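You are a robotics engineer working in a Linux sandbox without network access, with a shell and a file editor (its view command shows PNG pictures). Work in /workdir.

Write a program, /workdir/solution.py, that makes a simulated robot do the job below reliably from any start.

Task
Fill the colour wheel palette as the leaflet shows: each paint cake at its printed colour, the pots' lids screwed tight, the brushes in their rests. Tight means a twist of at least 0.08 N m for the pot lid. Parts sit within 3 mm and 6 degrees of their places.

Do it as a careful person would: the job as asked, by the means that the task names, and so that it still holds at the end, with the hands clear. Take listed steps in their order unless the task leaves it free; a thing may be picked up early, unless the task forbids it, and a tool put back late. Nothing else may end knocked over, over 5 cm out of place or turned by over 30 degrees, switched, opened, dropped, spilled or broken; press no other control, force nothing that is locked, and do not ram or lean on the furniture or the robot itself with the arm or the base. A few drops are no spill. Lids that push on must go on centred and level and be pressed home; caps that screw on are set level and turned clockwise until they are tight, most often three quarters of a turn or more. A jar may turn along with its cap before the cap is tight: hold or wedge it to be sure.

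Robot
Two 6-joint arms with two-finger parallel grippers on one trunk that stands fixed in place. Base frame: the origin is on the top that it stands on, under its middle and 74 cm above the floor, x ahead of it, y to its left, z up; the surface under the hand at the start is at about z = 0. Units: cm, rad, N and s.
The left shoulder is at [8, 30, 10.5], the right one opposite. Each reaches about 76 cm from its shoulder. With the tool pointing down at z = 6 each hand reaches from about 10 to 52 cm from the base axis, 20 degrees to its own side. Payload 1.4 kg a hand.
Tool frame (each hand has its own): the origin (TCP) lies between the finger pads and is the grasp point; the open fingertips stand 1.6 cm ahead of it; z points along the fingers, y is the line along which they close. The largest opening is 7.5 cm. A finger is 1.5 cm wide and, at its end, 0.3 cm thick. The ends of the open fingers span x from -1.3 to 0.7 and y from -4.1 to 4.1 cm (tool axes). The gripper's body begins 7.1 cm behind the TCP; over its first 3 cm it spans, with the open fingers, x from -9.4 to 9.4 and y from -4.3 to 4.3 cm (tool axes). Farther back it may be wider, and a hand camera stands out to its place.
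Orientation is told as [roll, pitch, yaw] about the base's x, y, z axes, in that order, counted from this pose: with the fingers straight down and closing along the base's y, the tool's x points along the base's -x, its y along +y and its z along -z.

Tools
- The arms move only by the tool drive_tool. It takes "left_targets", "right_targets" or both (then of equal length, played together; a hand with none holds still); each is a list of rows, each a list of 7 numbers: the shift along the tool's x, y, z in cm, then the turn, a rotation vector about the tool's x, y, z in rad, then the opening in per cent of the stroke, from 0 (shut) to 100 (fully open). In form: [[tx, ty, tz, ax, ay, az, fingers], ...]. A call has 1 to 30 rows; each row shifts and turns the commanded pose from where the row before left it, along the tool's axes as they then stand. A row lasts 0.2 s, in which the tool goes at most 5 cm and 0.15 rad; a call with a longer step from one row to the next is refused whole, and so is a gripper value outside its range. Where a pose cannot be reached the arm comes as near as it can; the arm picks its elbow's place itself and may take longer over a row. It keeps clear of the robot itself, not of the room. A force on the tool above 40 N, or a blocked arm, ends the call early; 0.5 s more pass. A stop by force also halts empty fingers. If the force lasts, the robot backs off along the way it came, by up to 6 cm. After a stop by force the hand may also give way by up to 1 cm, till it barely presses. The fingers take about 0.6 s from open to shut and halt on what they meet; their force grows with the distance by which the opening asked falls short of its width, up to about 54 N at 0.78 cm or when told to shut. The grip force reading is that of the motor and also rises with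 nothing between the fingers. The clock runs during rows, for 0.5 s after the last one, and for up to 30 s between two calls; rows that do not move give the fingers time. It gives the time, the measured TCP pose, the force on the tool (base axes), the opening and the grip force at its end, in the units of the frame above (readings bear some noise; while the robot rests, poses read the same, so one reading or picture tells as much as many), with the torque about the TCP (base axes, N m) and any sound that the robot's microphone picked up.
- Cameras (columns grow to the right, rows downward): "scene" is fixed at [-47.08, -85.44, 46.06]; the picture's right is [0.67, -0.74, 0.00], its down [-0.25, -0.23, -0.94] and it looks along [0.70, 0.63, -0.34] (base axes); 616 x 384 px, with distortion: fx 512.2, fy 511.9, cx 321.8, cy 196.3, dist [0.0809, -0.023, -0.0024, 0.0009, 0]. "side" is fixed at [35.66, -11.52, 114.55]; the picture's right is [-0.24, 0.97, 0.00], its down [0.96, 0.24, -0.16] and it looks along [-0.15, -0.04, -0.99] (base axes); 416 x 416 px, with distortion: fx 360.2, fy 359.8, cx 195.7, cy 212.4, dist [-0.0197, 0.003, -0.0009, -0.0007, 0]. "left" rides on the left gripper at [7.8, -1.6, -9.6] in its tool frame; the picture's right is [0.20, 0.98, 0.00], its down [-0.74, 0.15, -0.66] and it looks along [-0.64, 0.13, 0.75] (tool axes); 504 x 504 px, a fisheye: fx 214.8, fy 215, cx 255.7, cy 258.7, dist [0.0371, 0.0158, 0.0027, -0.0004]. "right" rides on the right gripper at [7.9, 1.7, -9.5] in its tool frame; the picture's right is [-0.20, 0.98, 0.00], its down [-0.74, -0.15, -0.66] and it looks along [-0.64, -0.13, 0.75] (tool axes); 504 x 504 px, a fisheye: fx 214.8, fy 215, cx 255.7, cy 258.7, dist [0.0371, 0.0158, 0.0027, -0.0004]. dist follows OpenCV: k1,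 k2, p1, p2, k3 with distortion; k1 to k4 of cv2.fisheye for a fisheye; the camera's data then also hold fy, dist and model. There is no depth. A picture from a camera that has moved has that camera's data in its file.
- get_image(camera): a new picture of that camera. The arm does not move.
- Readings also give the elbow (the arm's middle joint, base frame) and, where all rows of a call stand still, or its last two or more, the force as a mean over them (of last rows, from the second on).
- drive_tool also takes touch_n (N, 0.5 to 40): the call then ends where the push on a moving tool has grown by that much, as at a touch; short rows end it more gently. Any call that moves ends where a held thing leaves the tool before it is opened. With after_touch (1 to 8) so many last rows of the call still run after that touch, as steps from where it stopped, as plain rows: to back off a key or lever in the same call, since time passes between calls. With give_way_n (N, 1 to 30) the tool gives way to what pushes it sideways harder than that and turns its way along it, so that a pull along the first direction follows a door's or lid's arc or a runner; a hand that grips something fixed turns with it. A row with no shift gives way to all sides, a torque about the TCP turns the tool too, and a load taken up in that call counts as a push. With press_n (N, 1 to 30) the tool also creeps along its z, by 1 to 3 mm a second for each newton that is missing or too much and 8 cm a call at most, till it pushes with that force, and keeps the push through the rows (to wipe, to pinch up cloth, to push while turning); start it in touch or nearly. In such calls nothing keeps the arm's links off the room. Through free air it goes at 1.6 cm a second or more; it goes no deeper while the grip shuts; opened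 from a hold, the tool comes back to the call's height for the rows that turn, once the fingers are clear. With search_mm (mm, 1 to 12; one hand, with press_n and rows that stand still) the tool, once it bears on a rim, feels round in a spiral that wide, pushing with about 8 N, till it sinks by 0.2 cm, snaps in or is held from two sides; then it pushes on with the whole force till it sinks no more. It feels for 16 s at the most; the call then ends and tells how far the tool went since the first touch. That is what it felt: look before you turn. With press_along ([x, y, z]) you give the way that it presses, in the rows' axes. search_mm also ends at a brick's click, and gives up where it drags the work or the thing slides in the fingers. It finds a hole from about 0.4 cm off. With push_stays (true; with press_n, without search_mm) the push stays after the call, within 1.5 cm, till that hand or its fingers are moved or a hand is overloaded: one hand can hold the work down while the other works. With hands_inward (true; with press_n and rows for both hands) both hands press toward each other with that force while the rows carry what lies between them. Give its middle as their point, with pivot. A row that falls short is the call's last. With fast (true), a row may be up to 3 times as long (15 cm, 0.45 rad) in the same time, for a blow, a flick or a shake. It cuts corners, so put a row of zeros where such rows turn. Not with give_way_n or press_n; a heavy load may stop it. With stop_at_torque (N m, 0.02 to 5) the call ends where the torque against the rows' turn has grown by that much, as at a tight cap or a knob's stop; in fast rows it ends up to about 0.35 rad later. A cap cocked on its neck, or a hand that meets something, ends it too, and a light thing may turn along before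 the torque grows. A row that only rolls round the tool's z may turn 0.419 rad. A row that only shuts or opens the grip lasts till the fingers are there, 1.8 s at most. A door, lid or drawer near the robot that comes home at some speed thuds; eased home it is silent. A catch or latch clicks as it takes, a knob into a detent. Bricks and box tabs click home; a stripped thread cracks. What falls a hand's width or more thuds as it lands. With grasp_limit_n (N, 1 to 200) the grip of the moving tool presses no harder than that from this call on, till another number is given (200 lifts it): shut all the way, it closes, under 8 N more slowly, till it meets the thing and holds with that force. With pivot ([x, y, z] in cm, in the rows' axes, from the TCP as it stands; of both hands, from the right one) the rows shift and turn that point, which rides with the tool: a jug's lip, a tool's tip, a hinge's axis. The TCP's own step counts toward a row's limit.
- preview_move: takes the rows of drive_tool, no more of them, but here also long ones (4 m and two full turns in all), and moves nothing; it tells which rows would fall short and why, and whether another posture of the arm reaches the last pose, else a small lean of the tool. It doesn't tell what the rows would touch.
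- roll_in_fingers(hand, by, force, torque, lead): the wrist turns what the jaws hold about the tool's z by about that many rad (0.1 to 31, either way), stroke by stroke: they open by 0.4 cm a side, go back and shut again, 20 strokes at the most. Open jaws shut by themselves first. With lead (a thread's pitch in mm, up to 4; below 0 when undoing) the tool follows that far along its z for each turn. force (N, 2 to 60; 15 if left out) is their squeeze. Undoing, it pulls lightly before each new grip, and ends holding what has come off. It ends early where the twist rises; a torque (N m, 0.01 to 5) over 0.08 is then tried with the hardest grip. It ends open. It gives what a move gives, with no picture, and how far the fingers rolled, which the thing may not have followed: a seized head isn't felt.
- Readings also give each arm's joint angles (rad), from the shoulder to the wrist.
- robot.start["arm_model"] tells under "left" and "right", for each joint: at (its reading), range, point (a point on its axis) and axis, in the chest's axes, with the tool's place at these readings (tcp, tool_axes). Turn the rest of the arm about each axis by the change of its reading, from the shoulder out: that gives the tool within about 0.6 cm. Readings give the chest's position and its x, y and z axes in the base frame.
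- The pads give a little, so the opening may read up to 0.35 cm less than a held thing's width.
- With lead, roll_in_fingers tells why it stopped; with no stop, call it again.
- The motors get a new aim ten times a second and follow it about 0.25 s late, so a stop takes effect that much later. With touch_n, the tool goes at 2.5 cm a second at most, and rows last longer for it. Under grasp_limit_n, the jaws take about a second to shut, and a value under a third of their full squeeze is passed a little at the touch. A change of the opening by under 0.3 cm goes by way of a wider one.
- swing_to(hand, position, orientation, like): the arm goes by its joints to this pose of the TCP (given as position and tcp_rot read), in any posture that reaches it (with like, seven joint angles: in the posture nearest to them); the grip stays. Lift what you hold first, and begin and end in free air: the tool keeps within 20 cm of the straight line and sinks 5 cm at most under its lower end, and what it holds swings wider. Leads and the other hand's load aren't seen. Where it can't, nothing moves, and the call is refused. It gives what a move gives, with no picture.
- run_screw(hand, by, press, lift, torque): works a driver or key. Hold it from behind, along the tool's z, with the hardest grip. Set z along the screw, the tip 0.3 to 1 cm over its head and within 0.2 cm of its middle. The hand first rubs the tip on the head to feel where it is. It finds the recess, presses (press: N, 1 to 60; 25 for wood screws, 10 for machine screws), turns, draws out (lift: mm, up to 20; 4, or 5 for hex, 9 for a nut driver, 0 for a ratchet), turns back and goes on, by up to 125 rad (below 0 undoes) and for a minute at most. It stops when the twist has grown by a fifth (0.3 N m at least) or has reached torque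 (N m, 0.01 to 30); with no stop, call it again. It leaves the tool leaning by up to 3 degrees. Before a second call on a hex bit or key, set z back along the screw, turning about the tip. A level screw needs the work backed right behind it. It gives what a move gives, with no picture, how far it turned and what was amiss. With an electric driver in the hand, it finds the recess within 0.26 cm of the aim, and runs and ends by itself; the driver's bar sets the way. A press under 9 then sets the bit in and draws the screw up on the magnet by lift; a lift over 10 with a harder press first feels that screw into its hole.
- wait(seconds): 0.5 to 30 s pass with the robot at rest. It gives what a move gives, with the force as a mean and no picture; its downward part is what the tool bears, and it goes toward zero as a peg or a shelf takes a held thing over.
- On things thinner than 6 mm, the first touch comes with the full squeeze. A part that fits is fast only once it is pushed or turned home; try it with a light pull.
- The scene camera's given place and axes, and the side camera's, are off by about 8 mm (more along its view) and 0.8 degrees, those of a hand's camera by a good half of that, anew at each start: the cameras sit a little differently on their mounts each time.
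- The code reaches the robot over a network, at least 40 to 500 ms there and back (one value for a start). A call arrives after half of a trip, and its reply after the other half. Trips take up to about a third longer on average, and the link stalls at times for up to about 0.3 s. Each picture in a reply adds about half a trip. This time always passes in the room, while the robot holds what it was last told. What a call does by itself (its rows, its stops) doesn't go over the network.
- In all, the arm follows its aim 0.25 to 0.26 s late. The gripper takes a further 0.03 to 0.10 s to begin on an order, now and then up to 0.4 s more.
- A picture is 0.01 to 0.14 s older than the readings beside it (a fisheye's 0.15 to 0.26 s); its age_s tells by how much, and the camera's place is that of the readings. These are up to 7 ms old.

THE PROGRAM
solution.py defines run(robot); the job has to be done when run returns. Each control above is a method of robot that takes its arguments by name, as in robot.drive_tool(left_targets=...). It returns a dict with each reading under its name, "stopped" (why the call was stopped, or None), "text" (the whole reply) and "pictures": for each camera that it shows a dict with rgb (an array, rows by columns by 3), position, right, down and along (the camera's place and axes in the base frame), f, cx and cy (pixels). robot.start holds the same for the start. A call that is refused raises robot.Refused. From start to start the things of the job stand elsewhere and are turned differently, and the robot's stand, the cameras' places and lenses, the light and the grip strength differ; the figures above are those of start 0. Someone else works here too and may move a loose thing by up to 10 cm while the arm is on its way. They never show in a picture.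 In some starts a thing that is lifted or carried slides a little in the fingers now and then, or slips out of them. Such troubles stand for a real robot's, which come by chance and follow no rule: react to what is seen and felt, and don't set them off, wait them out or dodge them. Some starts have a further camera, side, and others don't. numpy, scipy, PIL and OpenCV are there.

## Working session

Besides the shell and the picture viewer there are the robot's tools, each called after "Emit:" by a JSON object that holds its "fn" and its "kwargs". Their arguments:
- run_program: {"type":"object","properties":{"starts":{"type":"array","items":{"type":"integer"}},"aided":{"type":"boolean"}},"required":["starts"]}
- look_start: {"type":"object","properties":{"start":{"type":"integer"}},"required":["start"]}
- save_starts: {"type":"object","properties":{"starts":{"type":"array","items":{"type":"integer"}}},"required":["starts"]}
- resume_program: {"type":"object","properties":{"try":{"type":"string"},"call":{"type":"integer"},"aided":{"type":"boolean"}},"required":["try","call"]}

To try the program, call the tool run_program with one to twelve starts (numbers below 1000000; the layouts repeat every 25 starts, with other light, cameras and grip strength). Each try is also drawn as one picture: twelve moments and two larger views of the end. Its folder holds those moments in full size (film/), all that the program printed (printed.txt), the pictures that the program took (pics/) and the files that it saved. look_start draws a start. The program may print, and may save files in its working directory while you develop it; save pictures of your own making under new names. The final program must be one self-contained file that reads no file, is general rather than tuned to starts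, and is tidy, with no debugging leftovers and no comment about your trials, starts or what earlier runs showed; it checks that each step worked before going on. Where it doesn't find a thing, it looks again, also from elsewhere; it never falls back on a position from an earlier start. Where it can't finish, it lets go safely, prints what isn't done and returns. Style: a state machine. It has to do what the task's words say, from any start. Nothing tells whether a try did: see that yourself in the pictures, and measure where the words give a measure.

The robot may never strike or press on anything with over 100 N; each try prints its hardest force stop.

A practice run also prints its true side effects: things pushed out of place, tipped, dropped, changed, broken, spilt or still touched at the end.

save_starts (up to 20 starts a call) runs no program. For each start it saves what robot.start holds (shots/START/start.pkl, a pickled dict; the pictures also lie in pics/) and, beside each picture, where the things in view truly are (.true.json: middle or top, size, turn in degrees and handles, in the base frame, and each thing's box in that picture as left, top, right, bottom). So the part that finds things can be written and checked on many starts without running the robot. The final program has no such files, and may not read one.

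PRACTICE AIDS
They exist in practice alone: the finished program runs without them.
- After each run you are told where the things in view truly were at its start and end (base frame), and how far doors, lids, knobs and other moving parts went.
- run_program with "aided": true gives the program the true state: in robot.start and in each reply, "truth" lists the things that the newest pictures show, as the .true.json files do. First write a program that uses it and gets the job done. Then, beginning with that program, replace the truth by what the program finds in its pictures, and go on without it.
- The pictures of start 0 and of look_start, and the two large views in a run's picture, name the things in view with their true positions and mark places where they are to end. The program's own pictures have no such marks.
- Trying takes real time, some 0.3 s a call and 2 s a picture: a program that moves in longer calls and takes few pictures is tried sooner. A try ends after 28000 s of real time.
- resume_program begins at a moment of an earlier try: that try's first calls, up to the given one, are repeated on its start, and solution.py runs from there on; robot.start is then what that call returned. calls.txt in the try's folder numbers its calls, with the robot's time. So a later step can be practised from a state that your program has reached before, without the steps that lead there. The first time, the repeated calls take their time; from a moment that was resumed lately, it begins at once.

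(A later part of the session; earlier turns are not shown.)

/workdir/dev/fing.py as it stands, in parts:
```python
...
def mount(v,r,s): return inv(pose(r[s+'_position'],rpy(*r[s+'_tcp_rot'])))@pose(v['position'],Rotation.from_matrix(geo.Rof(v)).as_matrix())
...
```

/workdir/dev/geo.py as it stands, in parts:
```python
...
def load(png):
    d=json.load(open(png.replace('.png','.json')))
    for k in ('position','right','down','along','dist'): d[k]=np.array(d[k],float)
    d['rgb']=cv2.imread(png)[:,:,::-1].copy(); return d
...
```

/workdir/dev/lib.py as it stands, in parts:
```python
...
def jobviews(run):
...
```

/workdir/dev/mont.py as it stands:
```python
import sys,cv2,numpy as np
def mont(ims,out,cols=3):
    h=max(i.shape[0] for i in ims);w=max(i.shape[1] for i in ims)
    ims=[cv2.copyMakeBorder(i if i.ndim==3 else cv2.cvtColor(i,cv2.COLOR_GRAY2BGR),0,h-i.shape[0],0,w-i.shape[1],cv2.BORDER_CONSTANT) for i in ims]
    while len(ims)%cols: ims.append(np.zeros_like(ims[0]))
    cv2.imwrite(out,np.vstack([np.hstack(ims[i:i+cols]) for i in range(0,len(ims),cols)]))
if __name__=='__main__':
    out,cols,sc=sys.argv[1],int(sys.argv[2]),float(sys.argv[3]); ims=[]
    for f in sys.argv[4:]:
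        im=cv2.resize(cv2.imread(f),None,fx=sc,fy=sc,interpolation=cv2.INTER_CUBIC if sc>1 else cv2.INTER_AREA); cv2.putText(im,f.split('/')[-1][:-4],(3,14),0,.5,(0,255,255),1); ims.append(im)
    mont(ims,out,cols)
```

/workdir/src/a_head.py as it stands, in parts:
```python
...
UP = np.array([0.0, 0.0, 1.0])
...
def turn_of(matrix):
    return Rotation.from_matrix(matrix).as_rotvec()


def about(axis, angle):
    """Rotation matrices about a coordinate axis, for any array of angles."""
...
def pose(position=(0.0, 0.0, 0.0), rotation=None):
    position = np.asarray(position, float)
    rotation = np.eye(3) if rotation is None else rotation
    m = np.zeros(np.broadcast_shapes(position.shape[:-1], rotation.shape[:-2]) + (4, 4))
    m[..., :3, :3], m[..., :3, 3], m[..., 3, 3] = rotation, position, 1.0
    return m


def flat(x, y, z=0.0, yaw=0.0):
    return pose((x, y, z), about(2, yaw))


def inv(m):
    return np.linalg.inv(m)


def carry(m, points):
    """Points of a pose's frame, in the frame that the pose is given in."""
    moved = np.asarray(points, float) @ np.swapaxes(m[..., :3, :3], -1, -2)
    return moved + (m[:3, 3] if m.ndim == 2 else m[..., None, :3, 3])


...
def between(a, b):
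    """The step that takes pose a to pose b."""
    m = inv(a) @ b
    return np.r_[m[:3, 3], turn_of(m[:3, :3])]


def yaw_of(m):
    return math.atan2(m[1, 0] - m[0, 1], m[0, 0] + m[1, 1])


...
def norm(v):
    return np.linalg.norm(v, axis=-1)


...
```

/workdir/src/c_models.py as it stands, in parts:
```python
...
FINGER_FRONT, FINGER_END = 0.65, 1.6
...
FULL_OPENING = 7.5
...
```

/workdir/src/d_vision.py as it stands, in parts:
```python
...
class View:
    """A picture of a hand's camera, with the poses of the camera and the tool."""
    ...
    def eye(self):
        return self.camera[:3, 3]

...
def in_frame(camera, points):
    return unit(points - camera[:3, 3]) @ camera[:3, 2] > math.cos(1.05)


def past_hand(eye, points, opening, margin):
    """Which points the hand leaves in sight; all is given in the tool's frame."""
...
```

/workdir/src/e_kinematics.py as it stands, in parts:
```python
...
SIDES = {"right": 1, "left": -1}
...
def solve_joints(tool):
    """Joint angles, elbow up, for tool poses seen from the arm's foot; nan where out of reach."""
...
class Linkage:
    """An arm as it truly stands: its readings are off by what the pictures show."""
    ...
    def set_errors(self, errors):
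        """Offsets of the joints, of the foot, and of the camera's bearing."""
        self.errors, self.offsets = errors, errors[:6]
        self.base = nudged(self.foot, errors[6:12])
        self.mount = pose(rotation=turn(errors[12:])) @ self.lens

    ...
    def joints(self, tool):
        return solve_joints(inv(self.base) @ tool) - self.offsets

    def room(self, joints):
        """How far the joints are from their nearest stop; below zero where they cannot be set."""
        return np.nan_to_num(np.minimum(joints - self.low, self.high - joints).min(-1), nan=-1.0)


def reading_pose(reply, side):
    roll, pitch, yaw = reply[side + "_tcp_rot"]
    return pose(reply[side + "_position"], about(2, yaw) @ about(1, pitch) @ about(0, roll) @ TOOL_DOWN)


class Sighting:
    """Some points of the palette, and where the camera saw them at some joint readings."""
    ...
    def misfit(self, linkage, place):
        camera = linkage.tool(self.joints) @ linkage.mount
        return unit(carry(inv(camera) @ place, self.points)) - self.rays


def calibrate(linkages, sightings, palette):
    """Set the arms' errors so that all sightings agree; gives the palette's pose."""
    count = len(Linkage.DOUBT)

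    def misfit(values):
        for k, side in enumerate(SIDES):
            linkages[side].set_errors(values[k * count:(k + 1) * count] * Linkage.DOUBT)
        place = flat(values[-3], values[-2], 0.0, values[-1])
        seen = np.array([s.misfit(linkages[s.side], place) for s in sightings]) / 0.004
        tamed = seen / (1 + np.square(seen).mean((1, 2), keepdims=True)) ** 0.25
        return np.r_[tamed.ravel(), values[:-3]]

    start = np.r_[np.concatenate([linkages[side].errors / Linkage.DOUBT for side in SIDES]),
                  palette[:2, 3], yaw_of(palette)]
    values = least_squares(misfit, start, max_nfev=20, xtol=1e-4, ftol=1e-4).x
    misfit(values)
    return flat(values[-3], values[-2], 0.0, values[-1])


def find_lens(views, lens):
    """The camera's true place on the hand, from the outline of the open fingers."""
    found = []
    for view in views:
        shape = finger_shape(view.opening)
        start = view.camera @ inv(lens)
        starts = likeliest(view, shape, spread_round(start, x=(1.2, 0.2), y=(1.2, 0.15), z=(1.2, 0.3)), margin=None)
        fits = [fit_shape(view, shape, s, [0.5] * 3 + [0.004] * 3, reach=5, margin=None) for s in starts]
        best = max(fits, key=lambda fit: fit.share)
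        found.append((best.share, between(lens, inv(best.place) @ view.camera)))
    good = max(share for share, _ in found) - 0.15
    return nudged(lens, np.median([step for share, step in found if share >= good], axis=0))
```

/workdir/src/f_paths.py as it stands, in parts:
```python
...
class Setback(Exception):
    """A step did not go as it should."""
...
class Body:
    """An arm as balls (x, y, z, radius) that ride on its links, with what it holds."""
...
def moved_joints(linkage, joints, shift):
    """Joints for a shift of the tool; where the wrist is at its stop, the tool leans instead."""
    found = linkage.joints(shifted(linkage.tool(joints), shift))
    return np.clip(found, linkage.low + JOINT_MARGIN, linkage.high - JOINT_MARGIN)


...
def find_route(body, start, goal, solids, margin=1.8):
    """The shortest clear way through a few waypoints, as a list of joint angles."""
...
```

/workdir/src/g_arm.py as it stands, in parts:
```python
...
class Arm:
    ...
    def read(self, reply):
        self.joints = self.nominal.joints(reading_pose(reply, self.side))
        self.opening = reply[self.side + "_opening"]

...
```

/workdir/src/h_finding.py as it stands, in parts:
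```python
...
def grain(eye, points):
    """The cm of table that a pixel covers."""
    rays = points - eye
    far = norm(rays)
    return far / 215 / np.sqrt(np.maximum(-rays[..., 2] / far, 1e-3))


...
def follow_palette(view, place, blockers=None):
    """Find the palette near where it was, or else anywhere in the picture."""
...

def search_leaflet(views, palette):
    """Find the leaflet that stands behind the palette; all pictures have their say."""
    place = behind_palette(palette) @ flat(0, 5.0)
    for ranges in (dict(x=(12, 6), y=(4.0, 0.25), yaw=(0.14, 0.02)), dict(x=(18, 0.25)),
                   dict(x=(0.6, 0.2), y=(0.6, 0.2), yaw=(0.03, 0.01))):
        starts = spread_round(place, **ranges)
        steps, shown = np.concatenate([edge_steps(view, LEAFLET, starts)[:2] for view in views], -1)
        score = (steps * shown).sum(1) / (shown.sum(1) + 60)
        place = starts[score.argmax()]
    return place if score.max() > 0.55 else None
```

```bash
cd /workdir/dev; cat > c4.py <<'E'
from lib import *
out={}
for run in ['009_start19','009_start9']:
    sc,V,K,tr=jobviews(run);k=K['right']
    L=pickle.load(open('/workdir/runs/'+run+'/log.pkl','rb'));notes=[];last=None
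    for n,kw,r in L:
        if n=='note': last=kw
        if n=='get_image': notes.append(last)
    R=[]
    for v,n in zip(V,notes):
        f=follow_palette(v,sc.palette)
        cam=sc.palette@inv(f.place)@v.camera
        R.append(dict(n=n,q=v.joints,tool=cam@inv(k.mount),share=f.share,s=Sighting(v,f.place).__dict__,ft=v.read['right_ft_torque'],F=v.read['right_wrist_force']))
    out[run]=(R,k.lens,k.errors,sc.palette)
pickle.dump(out,open('play.pkl','wb'))
E
python c4.py; cat > c5.py <<'E'
from lib import *
out=pickle.load(open('play.pkl','rb'))
for run,(R,lens,err,pal) in out.items():
    k=Linkage('right');k.lens=lens;k.set_errors(err);print(run)
    line=[]
    for i,r in enumerate(R):
        d=(k.joints(r['tool'])-r['q'])*1000;r['d']=d
        if 'j' not in r['n']: print(' view',d.round(1))
    for i0 in [i for i,r in enumerate(R) if 'j' in r['n'] and R[i-1]['n'].get('j')!=r['n']['j']]:
        j=R[i0]['n']['j'];S=R[i0-1:i0+12]
        # project on this joint alone
        def along(r):
            s=Sighting.__new__(Sighting);s.__dict__.update(r['s']);q=s.joints
            s.joints=q+S[0]['d']/1000;a=s.misfit(k,pal).ravel();s.joints=s.joints+1e-3*np.eye(6)[j];b=s.misfit(k,pal).ravel()-a
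            return -(a@b)/(b@b)
        print(' j',j,'motor',np.array([(r['q'][j]-S[0]['q'][j])*1000 for r in S]).round(0));print('   true-motor',np.array([along(r) for r in S]).round(1))
E
python c5.py
```

```text
009_start19
 view [ -0.5  -6.3  -3.2   7.1  12.1 -10.6]
 view [ 0.3 -9.8  3.3  3.8 -4.  -5.2]
 view [ 13.   26.2 -47.2  24.8  21.1   3.9]
 view [  3.8  14.2 -13.9  10.6   4.9   0.3]
 view [  9.1  12.4 -20.   -2.   -2.3   8.6]
 view [  0.1   2.1 -10.3  13.    5.3   9.5]
 view [ -0.1   2.1 -11.2  -4.1   9.7  10.4]
 view [  1.8   1.7 -10.5  -1.7  14.1   6.2]
 view [  3.2   2.9 -10.   17.6   4.2   1.2]
 view [ 3.1  3.  -8.5  4.   1.6  0.3]
 j 0 motor [ 0. 33. 70. 53. 46. 37. 31. 23. -7. 10. 17. 25. 32.]
   true-motor [-0.  -1.  -2.3  4.1  5.1  5.9  4.6  5.6  5.2 -0.9 -0.6 -0.1 -1.6]
 j 1 motor [ 0. 27. 65. 62. 62. 50. 50. 40.  7.  8.  8. 17. 23.]
   true-motor [-0.  -0.  -1.5  0.7  1.4 -0.  -0.1  1.3  2.5  0.5  1.8 -0.7  0.9]
 j 2 motor [  0.  17.  47.  45.  33.  31.  26.  11. -13. -14.  -4.   8.   8.]
   true-motor [ 0.  -1.7 -2.9 -2.  -1.8 -1.7 -2.  -1.9 -0.2 -1.1 -1.  -1.3 -1.5]
 j 3 motor [ 0. 26. 63. 60. 50. 38. 37. 24. -4.  4. 10. 15. 23.]
   true-motor [-0.  -4.  -5.3  0.4  1.6  2.9  1.6  1.5  3.6 -0.6 -1.4 -0.7 -2. ]
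 j 4 motor [ 0. 30. 65. 61. 47. 47. 37. 26. -3.  2.  9. 20. 25.]
   true-motor [-0.  -2.9 -5.5  3.9  2.8  3.2  3.3  3.1  4.  -1.8 -3.1 -3.9 -2. ]
 j 5 motor [ 0. 18. 58. 54. 40. 33. 27. 20. -9. -9. -2.  9. 16.]
   true-motor [-0.  -2.4 -3.4  1.8  2.3 -0.5  1.6  0.6  3.5 -0.7 -2.1 -1.8 -3.2]
 j 3 motor [  0.   4.  42.  40.  40.  33.  17.  15. -17. -15. -10.  -3.  -3.]
   true-motor [-0.  -0.6 -4.8 -1.5 -0.2  0.2  1.4 -0.   1.8 -0.8 -1.3 -3.2 -0.9]
 j 4 motor [  0.  19.  56.  53.  46.  38.  30.  23. -17. -13.  -3.  14.  13.]
   true-motor [-0.  -6.4 -6.8  1.6  3.3  2.5  1.2  3.7  2.4 -3.1 -4.1 -3.4 -2.9]
 j 5 motor [  0.  21.  56.  53.  45.  35.  27.  20. -16.  -9.  -4.   2.  21.]
   true-motor [ 0.  -2.9 -3.9  0.9  2.5  1.4  0.6  1.1  2.5 -2.9 -2.6 -2.4 -3.6]
009_start9
 view [ 6.7  3.3 -2.9 -2.7 12.3  8.3]
 view [ 9.2  0.8  0.1 -2.2  5.4  4.9]
 view [ 0.8 -3.7  3.5 -2.  -0.6  1.1]
 view [ 3.8  0.5 -2.3  3.5  6.5  6.9]
 view [-2.5  7.6 -5.3  5.9 -2.9 -1.2]
 view [-7.8  9.8  2.6 -5.3 -8.9 -7.1]
 view [ 4.5  7.1 -1.2 -6.   9.   3.4]
 view [ 4.3  7.2 -1.1 -5.8  6.9  6.8]
 view [10.1  5.7 -1.8 -2.5 13.8  8.7]
 view [10.6  4.3 -1.   1.3 16.2  9.3]
 j 0 motor [  0.  34.  71.  48.  41.  34.  25.  15. -16.   2.  13.  17.  24.]
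   true-motor [ 0.  -1.1 -1.3  4.9  4.3  5.1  4.5  4.7  4.4 -1.8 -1.9 -1.9 -1.6]
 j 1 motor [ 0.  3. 47. 50. 50. 30. 28. 27. -6. -5.  3.  3. 11.]
   true-motor [-0.  -3.4 -1.6 -3.  -2.4 -2.5 -1.2 -2.3 -0.2 -3.  -3.1 -1.3 -4.4]
 j 2 motor [ 0. 23. 64. 57. 51. 40. 33. 26. -4. -4.  2. 19. 23.]
   true-motor [-0.  -0.4 -2.1 -3.8 -1.  -0.6 -0.9 -0.5  0.6  0.2 -1.4 -0.3 -0.5]
 j 3 motor [  0.  22.  61.  53.  45.  33.  27.  16. -14.  -5.   4.  15.  22.]
   true-motor [ 0.  -1.7 -3.2 -3.6 -1.3 -0.9 -0.1 -0.2  1.2 -1.4 -2.  -2.  -2. ]
 j 4 motor [ 0. 26. 65. 54. 49. 35. 35. 22. -7.  5.  5. 14. 24.]
   true-motor [-0.  -2.  -0.5  0.2 -0.4  0.4  2.5  2.2  1.8  0.6 -0.1 -0.9 -1.4]
 j 5 motor [  0.  19.  59.  49.  45.  38.  29.  18. -14.  -8.   2.   8.  20.]
   true-motor [ 0.   0.3  1.1  0.  -0.3 -0.4 -1.4 -0.2 -1.7 -1.1 -2.8 -2.9 -2.1]
 j 3 motor [  0.   8.  45.  46.  37.  30.  24.  18. -19. -12. -13.  -8.   4.]
   true-motor [ 0.   0.4  0.2 -0.8 -0.2 -0.5 -1.8  0.7  0.  -0.7 -0.7  1.6 -0.1]
 j 4 motor [  0.  23.  60.  48.  47.  34.  24.  21. -11.  -6.   6.   9.  16.]
   true-motor [ 0.  -3.9 -3.3 -1.8  1.   0.7  0.5  1.  -2.3 -6.  -4.6 -5.4 -4.1]
 j 5 motor [  0.  23.  55.  49.  43.  35.  30.  17. -13.  -9.  -2.   5.  11.]
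   true-motor [ 0.   1.1  2.3  0.6 -0.  -0.5 -0.9  0.2  0.4 -0.  -0.8 -0.3  0.2]
```

```bash
cd /workdir/dev; cat > c6.py <<'E'
from lib import *
out=pickle.load(open('play.pkl','rb'))
for run,(R,lens,err,pal) in out.items():
    print(run);C=[]
    for a,b in zip(R,R[1:]):
        d=(b['q']-a['q'])*1000
        if 'j' in b['n']: d[b['n']['j']]=np.nan;C.append(d)
        elif a['n'] is b['n']: print(' after wait',d.round(1))
    C=np.array(C);print(' creep rms',np.sqrt(np.nanmean(C**2,0)).round(2),'max',np.nanmax(abs(C),0).round(1))
    for j in (0,1,2,3):
        S=[r for r in R if r['n'].get('j')==j][:12]
        print(j,'lag',np.array([(r['n']['aim'][j]-r['q'][j])*1000 for r in S]).round(0))
    S=[r for r in R if r['n'].get('j')==5][:12];print('lag5',np.array([(r['n']['aim'][5]-r['q'][5])*1000 for r in S]).round(0),[r['ft'][2] for r in S])
    S=[r for r in R if r['n'].get('j')==1][:12];print('F1',[r['F'][2] for r in S])
E
python c6.py; cat ../runs/009_start9/calls.txt | sed -n 30,36p
```

```text
009_start19
 after wait [-0.8  0.9 -2.1  4.2  1.  -4.8]
 after wait [ -0.3  -0.5   8.2 -12.8   0.8  -0.2]
 creep rms [1.17 1.04 1.23 1.57 1.62 1.07] max [3.  4.1 5.6 8.7 9.4 3.5]
0 lag [ 6.  4. -7. -7. -7. -9. -8. -8.  2.  3.  3.  5.]
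1 lag [ 15.  12. -13. -21. -17. -25. -23. -20.   7.  15.  15.  16.]
2 lag [ 10.  14. -11.  -7. -14. -16. -10. -15.  13.  12.   7.  15.]
3 lag [ 13.  10. -14. -13.  -8. -15. -10. -12.   8.  10.  12.  12.]
lag5 [ 11.   6. -17. -12. -12. -15. -16. -16.  11.  12.  10.  10.] [0.07, 0.04, -0.01, -0.06, -0.06, -0.04, -0.04, -0.11, 0.06, 0.05, 0.03, 0.01]
F1 [-0.2, -1.1, -1.7, -1.8, -0.9, -2.1, -2.1, -2.1, -1.9, -0.7, 0.1, -0.4]
009_start9
 after wait [ 0.3 -0.2  0.2 -0.   2.  -3.7]
 after wait [-0.9  1.   0.2 -4.2 -2.4 -0.7]
 creep rms [1.56 1.23 1.35 1.4  1.64 1.24] max [3.6 6.4 4.5 6.1 8.5 3.3]
0 lag [ 3. -0. -5. -6. -7. -6. -4. -3.  7.  4.  9.  9.]
1 lag [ 24.  15. -16. -24. -12. -18. -25. -22.   5.   5.  13.  13.]
2 lag [ 13.   7. -14. -16. -13. -14. -15. -15.  13.  15.   5.  10.]
3 lag [ 12.   8. -12. -12.  -8. -10.  -7.  -7.  12.  11.   8.   9.]
lag5 [ 11.   7. -12. -15. -16. -15. -12. -10.  12.  10.  12.   8.] [0.04, 0.04, -0.02, -0.04, -0.05, -0.06, -0.03, -0.07, 0.06, 0.01, 0.01, 0.02]
F1 [1.2, -0.5, -1.8, -0.7, -0.7, -0.2, -1.1, -0.8, -1.2, -1.0, 0.5, 0.2]
30 45.8 s get_image
31 47.6 s drive_tool
32 48.2 s get_image
33 49.8 s drive_tool
34 50.4 s get_image
35 52.2 s drive_tool
36 52.7 s get_image
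```

```bash
cd /workdir/dev; cat ../runs/009_start9/pics/030_right.json; echo; python - <<'E'
from lib import *
L=pickle.load(open('/workdir/runs/009_start19/log.pkl','rb'))
st=L[0][2];print(st.keys(),st['pictures']['right'])
def cam(p): return pose(p['position'],np.array([p['right'],p['down'],p['along']]).T)
M=inv(reading_pose(st,'right'))@cam(st['pictures']['right']);K=Linkage('right');D=[]
for n,kw,r in L[1:]:
    if n in('drive_tool','wait'): last=r
    if n=='get_image':
        D.append((K.joints(cam(r['pictures']['right'])@inv(M))-K.joints(reading_pose(last,'right')))*1000)
D=np.array(D);print(D[:12].round(1));print(D[12:].std(0),D[12:].mean(0))
print(last['text'])
E
```

```text
{"position": [22.05, -21.53, 18.46], "right": [-0.1917, 0.9814, -0.0064], "down": [0.7393, 0.1487, 0.6567], "along": [0.6456, 0.1211, -0.7541], "f": 214.8, "cx": 255.7, "cy": 258.7, "fy": 215.0, "dist": [0.0371, 0.0158, 0.0027, -0.0004], "model": "fisheye", "age_s": 0.188}
dict_keys(['stopped', 'text', 'time_s', 'left_position', 'left_tcp_rot', 'left_wrist_force', 'left_ft_torque', 'left_opening', 'left_gripper_force', 'left_joint angles', 'left_elbow', 'right_position', 'right_tcp_rot', 'right_wrist_force', 'right_ft_torque', 'right_opening', 'right_gripper_force', 'right_joint angles', 'right_elbow', 'chest position', 'chest axes', 'pictures', 'arm_model']) {'position': array([ 10.93, -61.02,  21.46]), 'right': array([ 0.22 ,  0.976, -0.008]), 'down': array([ 0.742, -0.162,  0.651]), 'along': array([ 0.634, -0.149, -0.759]), 'f': 214.8, 'cx': 255.7, 'cy': 258.7, 'fy': 215.0, 'dist': array([ 0.037,  0.016,  0.003, -0.   ]), 'model': 'fisheye', 'age_s': 0.226}
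[[-1.3  3.1 -1.7 -1.5 -1.2  0. ]
 [-1.6  2.1 -3.6 -0.7 -0.6  0.1]
 [ 1.7 -9.7 20.  -9.5 -0.9  3.5]
 [ 3.  -8.8  9.7 -6.1  0.   3.9]
 [ 3.2 -8.3  7.9 -1.   3.9  3.2]
 [ 1.2 -3.1  7.1 -7.2  0.9  0.2]
 [-1.5  2.2 -2.3  1.5 -1.  -2.7]
 [-0.3  1.4 -0.8 -1.5 -1.1 -0.3]
 [-0.3  2.1 -0.9 -1.7  0.3 -0.2]
 [-1.   3.2 -3.5  0.4  0.5  0. ]
 [-0.1  3.1 -4.1  0.9  0.5  0.2]
 [-0.9  2.5 -2.7  0.8 -1.1 -1. ]]
[0.688 0.772 1.041 0.963 1.161 0.914] [-0.83   2.221 -2.213  0.107 -1.089 -1.046]
time_s: 143.7
left_position: [39.75, 29.48, 11.4]
left_tcp_rot: [-0.009, 0.012, 0.005]
left_wrist_force: [0.2, 0.0, -0.1]
left_ft_torque: [0.01, 0.03, 0.02]
left_opening: 7.51
left_gripper_force: 0.1
left_joint angles: [0.009, 0.44, 0.0, 1.332, 1.382, 1.562, 0.014]
left_elbow: [19.19, 29.89, 34.38]
right_position: [35.59, -19.53, 8.78]
right_tcp_rot: [-0.012, -0.533, 0.332]
right_wrist_force: [2.9, 1.2, 0.1]
right_ft_torque: [-0.03, -0.02, 0.06]
right_opening: 7.51
right_gripper_force: 0.0
right_joint angles: [0.347, -0.143, 0.0, 2.149, 0.602, 1.59, 0.014]
right_elbow: [4.42, -30.61, 36.59]
right joints allow a turn about the tool's z of: [2.094, -2.094]
chest position: [0.01, -0.01, 10.46]
chest axes: [[1.0, 0.0, 0.0], [0.0, 1.0, 0.0], [0.0, 0.0, 1.0]]
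```

```bash
cd /workdir/dev; python - <<'E'
from lib import *
for run in ('009_start19','009_start9'):
  L=pickle.load(open('/workdir/runs/%s/log.pkl'%run,'rb'));K=Linkage('right');A=[];B=[];J=[];P=[]
  for n,kw,r in L[1:]:
    if n in('drive_tool','wait'): last=r
    if n=='note' and 'j' in kw: A.append(K.joints(reading_pose(last,'right')));B.append(last['right_joint angles']);J.append(kw['j']);P.append(last['left_position']+last['left_joint angles'])
  A=np.array(A);B=np.array(B)[:,[0,1,3,4,5,6]];B[:,4]-=math.pi/2;J=np.array(J)
  print((A-B).mean(0),(A-B).std(0)*1000)
  for X in (A,B):
    d=np.diff(X,axis=0)*1000;d[np.arange(len(d)),J[1:]]=np.nan;d[71]=np.nan
    print(np.sqrt(np.nanmean(d**2,0)).round(2),np.nanmedian(abs(d),0).round(2))
  print(np.array(P).std(0))
  print((B[:26]*1000).astype(int).T)
E
```

```text
[ 0.  0.  0. -0.  0. -0.] [0.77  0.844 1.035 0.967 0.833 1.068]
[1.17 1.05 1.24 1.57 1.64 1.08] [0.77 0.68 0.73 0.76 0.26 0.56]
[0.88 0.97 0.83 1.15 1.37 0.51] [0. 0. 0. 0. 0. 0.]
[0.005 0.005 0.005 0.    0.    0.    0.    0.    0.    0.   ]
[[ 386  421  405  396  387  380  374  344  360  368  375  384  384  384  384  384  384  384  384  386  386  386  386  386  386  386]
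 [ 136  136  138  138  138  138  138  136  138  138  138  138  166  202  202  201  190  188  178  147  147  147  155  162  164  166]
 [1826 1824 1824 1824 1824 1824 1824 1824 1824 1822 1822 1822 1822 1822 1822 1822 1820 1820 1820 1819 1820 1820 1820 1820 1836 1866]
 [1185 1187 1187 1189 1189 1187 1187 1187 1189 1189 1189 1189 1189 1190 1190 1190 1190 1190 1190 1189 1189 1187 1189 1189 1189 1190]
 [   3    3    3    5    5    5    5    5    7    7    7    5    5    5    5    5    5    5    5    7    7    7    5    5    5    5]
 [   0   -2   -2   -2   -2   -3   -3   -3   -3   -3   -3   -3   -3   -3   -3   -3   -3   -3   -3   -3   -3   -3   -3   -5   -3   -3]]
[ 0.  0. -0. -0. -0. -0.] [0.831 0.973 1.086 0.923 0.875 0.913]
[1.54 1.23 1.28 1.24 1.53 1.25] [1.04 0.62 0.78 0.71 0.37 1.01]
[1.39 1.16 0.83 0.82 1.29 0.98] [1. 0. 0. 0. 0. 0.]
[0.004 0.007 0.    0.    0.001 0.    0.    0.    0.    0.   ]
[[ 386  426  403  394  389  379  368  339  356  367  370  379  380  382  384  384  384  384  384  384  384  384  384  384  386  386]
 [ 133  126  126  126  126  126  126  124  124  124  124  124  126  171  173  173  154  152  150  117  119  127  127  134  138  138]
 [1836 1838 1838 1840 1840 1840 1840 1840 1840 1840 1840 1840 1841 1843 1841 1841 1840 1840 1840 1838 1838 1838 1840 1840 1861 1902]
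 [1178 1178 1178 1178 1178 1178 1178 1178 1178 1178 1178 1178 1176 1176 1178 1178 1178 1178 1180 1178 1178 1178 1176 1176 1178 1178]
 [   7    7    7    7    7    7    7    7    7    7    7    7    7    7    7    7    7    7    7    9    9    9    9    9    9    7]
 [   2    2    0   -3   -3   -3   -3   -5   -5   -3   -3   -3   -5   -5   -5   -5   -5   -5   -5   -5   -5   -5   -5   -7   -5   -5]]
```

```bash
cd /workdir; cat > src/g_arm.py <<'E'


# ------------------------------------------------------------------ moving an arm

class Arm:
    """Drives one arm by its joints, leading each by as much as its friction holds it back."""

    FRICTION = np.array([0.007, 0.016, 0.013, 0.012, 0.013, 0.013])
    PLAY = np.array([0.0025, 0.0007, 0.0006, 0.0018, 0.0028, 0.0015])
    SCATTER = np.array([0.0016, 0.004, 0.003, 0.0024, 0.0026, 0.0022])
    TIPS = flat(0, 0, FINGER_END)

    def __init__(self, robot, side):
        self.robot, self.side = robot, side
        self.nominal, self.linkage = Linkage(side), Linkage(side)
        self.fingers = 100.0
        self.kind = self.hold = None
        self.sense, self.lessons = np.zeros(6), np.zeros((2, 6))
        self.leads = np.array([-self.FRICTION, self.FRICTION])
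        self.read(robot.start)
        self.aim = self.nominal.joints(reading_pose(robot.start, self.side))

    def read(self, reply):
        """Take the readings; each link stays behind its motor by the play in its gears."""
        motors = np.delete(reply[self.side + "_joint angles"], 2) - (0, 0, 0, 0, math.pi / 2, 0)
        self.joints = motors - self.PLAY * self.sense
        self.opening = reply[self.side + "_opening"]

    @property
    def tool(self):
        return self.linkage.tool(self.joints)

    def body(self):
        load = None if self.kind is None else carry(self.hold, self.kind.hull)
        return Body(self.linkage, max(self.opening, self.fingers * FULL_OPENING / 100), load)

    def look(self):
        picture = self.robot.get_image(camera=self.side)["pictures"][self.side]
        return View(picture, self.side, self.linkage, self.joints, self.opening)

    def rows_to(self, aim, pace, ramp=1):
        """Rows that take the command along the joints' straight way to a new aim, easing in and out."""
        poses = self.nominal.tool(np.linspace(self.aim, aim, 9))
        steps = np.array([between(a, b) for a, b in zip(poses, poses[1:])])
        length = 8 * max(norm(steps[:, :3]).max() / pace, norm(steps[:, 3:]).max() / 0.14)
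        speeds = np.ones(1) / ramp
        while speeds.sum() < length:
            count = np.arange(1, len(speeds) + 2)
            speeds = np.minimum(np.minimum(count, count[::-1]) / ramp, 1)
        shares = np.r_[0, speeds.cumsum() / speeds.sum()]
        poses = self.nominal.tool(self.aim + np.outer(shares, aim - self.aim))
        self.aim = aim
        return [[*map(float, between(a, b)), self.fingers] for a, b in zip(poses, poses[1:])]

    def still(self, count=1):
        return [[0.0] * 6 + [self.fingers]] * count

    def drive(self, rows, **options):
        for first in range(0, len(rows), 30):
            reply = self.robot.drive_tool(**{self.side + "_targets": rows[first:first + 30]}, **options)
            self.read(reply)
            if reply["stopped"]:
                self.aim, self.lessons = self.nominal.joints(reading_pose(reply, self.side)), np.zeros((2, 6))
                raise Setback("the %s arm was stopped: %s" % (self.side, reply["stopped"]))

    def rows_through(self, path, pace, ramp=1):
        """Rows through a list of joint angles. A joint that is not to move rests on half its lead."""
        here, rows = self.joints, []
        for there in path:
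            moving = abs(there - here) > 0.0007
            self.sense = np.where(moving, np.sign(there - here), self.sense)
            lead = self.leads.mean(0) + self.sense * np.where(moving, 0.5, 0.25) * (self.leads[1] - self.leads[0])
            if ramp == 1 and abs(here + lead - self.aim).max() > 0.012 and abs(there - here).max() > 0.015:
                rows += self.rows_to(here + lead, 4.5)
            rows += self.rows_to(np.clip(there + lead, self.nominal.low, self.nominal.high), pace, ramp)
            here = there
        return rows

    def creep(self, path, pace=1.2, learn=True):
        """Follow a short path slowly, and learn from where it ends how much lead the joints need."""
        last = ([self.joints] + path)[-2]
        self.drive(self.rows_through(path, pace) + self.still())
        taught = np.array([self.sense < 0, self.sense > 0]) & (abs(path[-1] - last) > 0.0007) & learn
        self.lessons += taught
        self.leads += taught * np.clip(path[-1] - self.joints, -0.02, 0.02) / np.clip(self.lessons + 0.5, 1, 2.5)

    def trim(self, goal, point, twist):
        """Correct a point's pose with those few joints that promise the smallest miss."""
        def miss(joints):
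            now = self.linkage.tool(joints) @ point
            return np.r_[goal[:3, 3] - now[:3, 3], turn_of(goal[:3, :3] @ now[:3, :3].T)] * (1, 1, 0.4, 0.8, 0.8, twist)

        error = miss(self.joints)
        slopes = np.array([error - miss(self.joints + 0.001 * axis) for axis in np.eye(6)]) / 0.001
        least, best = error @ error, None
        for chosen in map(list, itertools.chain(*[itertools.combinations(range(6), n) for n in (1, 2, 3, 4)])):
            steps = np.zeros(6)
            steps[chosen] = np.linalg.lstsq(slopes[chosen].T, error, rcond=0.01)[0]
            jump = np.maximum(2 * self.PLAY - abs(steps), 0) * (steps * self.sense < 0)
            scatter = np.hypot(self.SCATTER * np.minimum(0.6 + abs(steps) / 0.015, 1), jump) * norm(slopes)
            expected = np.square(error - steps @ slopes).sum() + 0.7 * np.square(scatter[chosen]).sum()
            if expected < least and self.linkage.room(self.joints + steps) > 0.025:
                least, best = expected, steps
        return norm(error), best

    def settle(self, goal, point, within, twist=0.3, tries=7):
        """Bring a point that rides on the tool to a pose."""
        for _ in range(tries):
            error, steps = self.trim(goal, point, twist)
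            if error < within or steps is None:
                break
            self.creep([self.joints + steps])

    def line(self, start, shift):
        """Joint angles along a straight shift of the tool."""
        count = math.ceil(norm(shift) / 1.5)
        path = [moved_joints(self.linkage, start, shift * k / count) for k in range(1, count + 1)]
        return [joints for joints in path if np.isfinite(joints).all()] or [start]

    def rise(self, height):
        self.creep(self.line(self.joints, height * UP), 1.6, False)

    def travel(self, goal, solids):
        route = find_route(self.body(), self.joints, goal, solids)
        self.lessons = np.minimum(self.lessons, 0.5)
        self.drive(self.rows_through(route, 4.6, 3) + self.still(3))

    def open_to(self, opening):
        self.fingers = float(np.clip(100 * opening / FULL_OPENING, 0, 100))

    def shut(self, force):
        self.fingers = 0.0
        self.drive(self.still(2), grasp_limit_n=force)

    def holds(self):
        return self.kind is not None and abs(self.opening - self.kind.width + 0.15) < 0.5


def outlooks(side, count=7000):
    """A wide choice of tool poses from which a hand's camera looks down on the table."""
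    draw = np.random.default_rng(SIDES[side] + 1).uniform
    swing, radius = draw(-2.4, 2.4, count), draw(12, 56, count)
    rotation = (about(2, swing) @ about(1, math.pi - draw(-0.4, 0.8, count))
                @ about(0, draw(-0.35, 0.35, count)) @ about(2, draw(-1.8, 1.8, count)))
    position = np.c_[radius * np.cos(swing), radius * np.sin(swing), draw(8.5, 20, count)]
    linkage = Linkage(side)
    joints = solve_joints(pose(position, rotation))
    downward = (rotation @ linkage.lens[:3, 2])[:, 2] < -0.3
    return joints[downward & (linkage.room(joints) > 0.08)]


def sharpness(linkage, joints, points):
    """For each posture and point: the cm of table per pixel with which the camera would see it."""
    tools = linkage.tool(joints)
    local = carry(inv(tools), points)
    shown = in_frame(linkage.mount, local) & past_hand(linkage.mount[:3, 3], local, FULL_OPENING, 0.8)
    return np.where(shown, grain((tools @ linkage.mount)[:, None, :3, 3], points), np.inf)
E
python - <<'E'
s=open('/workdir/src/e_kinematics.py').read()
a=s.index('def calibrate(');b=s.index('def find_lens')
s=s[:a]+'''def calibrate(linkages, sightings, palette, moves):
    """Set the arms' errors so that all sightings agree; the palette was moved before those listed.

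    Gives the misfit that is left, in pixels, and the palette's last pose.
    """
    count = len(Linkage.DOUBT)
    spells = np.searchsorted(sorted(moves), np.arange(len(sightings)), "right")

    def misfit(values):
        for k, side in enumerate(SIDES):
            linkages[side].set_errors(values[k * count:(k + 1) * count] * Linkage.DOUBT)
        places = [flat(x, y, 0.0, yaw) for x, y, yaw in values[2 * count:].reshape(-1, 3)]
        seen = np.array([s.misfit(linkages[s.side], places[k]) for s, k in zip(sightings, spells)]) / 0.004
        tamed = seen / (1 + np.square(seen).mean((1, 2), keepdims=True)) ** 0.25
        return np.r_[tamed.ravel(), values[:2 * count]]

    start = np.r_[np.zeros(2 * count), np.tile([*palette[:2, 3], yaw_of(palette)], len(moves) + 1)]
    values = least_squares(misfit, start, max_nfev=25, xtol=1e-4, ftol=1e-4).x
    left = math.sqrt(3 * np.square(misfit(values)[:-2 * count]).mean())
    return left, flat(values[-3], values[-2], 0.0, values[-1])


def explain(linkages, sightings, palette, moves):
    """Calibrate; where the sightings disagree, see whether a move of the palette between two explains it."""
    left, place = calibrate(linkages, sightings, palette, moves)
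    if left > 1.3:
        less, move = min((calibrate(linkages, sightings, palette, moves + [k])[0], k)
                         for k in range(1, len(sightings)) if k not in moves)
        if less < 0.65 * left:
            moves.append(move)
        left, place = calibrate(linkages, sightings, palette, moves)
    return left, place


'''+s[b:]
open('/workdir/src/e_kinematics.py','w').write(s)

s=open('/workdir/src/h_finding.py').read()
s=s.replace("dict(x=(12, 6), y=(4.0, 0.25), yaw=(0.14, 0.02)), dict(x=(18, 0.25)),","dict(x=(12, 6), y=(farthest, 0.25), yaw=(0.14, 0.02)), dict(x=(24, 0.25)),")
s=s.replace("def search_leaflet(views, palette):","def search_leaflet(views, palette, farthest):")
open('/workdir/src/h_finding.py','w').write(s)
E
cd dev; cat > c7.py <<'E'
from lib import *
for run in ['008_start6','008_start19','008_start1']:
    sc,V,K,tr=jobviews(run);S=[]
    for v in V:
        f=follow_palette(v,sc.palette)
        if f is not None and v.side=='right' and len(S)<5: S.append(Sighting(v,f.place))
    t=time.time();m=[];print(run,len(S),calibrate(K,S,sc.palette,[])[0]);l,p=explain(K,S,sc.palette,m);print(l,m,p[:2,3],time.time()-t,K['right'].errors.round(3))
E
python c7.py
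```

```text
008_start6 5 3.5069135666598164
0.5866193119264311 [4] [ 27.998 -21.936] 1.4825692176818848 [-0.     0.002  0.013  0.011 -0.003  0.011 -0.     0.     0.09  -0.001 -0.013 -0.     0.008  0.001  0.002]
008_start19 5 1.864837884922517
1.864837884922517 [] [ 34.384 -16.88 ] 1.3901245594024658 [-0.    -0.003  0.019  0.011 -0.043  0.034  0.    -0.     0.004 -0.001 -0.007 -0.     0.     0.    -0.004]
008_start1 5 0.7494333680825231
0.7494333680825231 [] [ 37.271 -18.529] 0.26098084449768066 [-0.     0.006 -0.015 -0.033 -0.004 -0.025  0.    -0.    -0.175 -0.012 -0.013 -0.     0.005 -0.014 -0.008]
```

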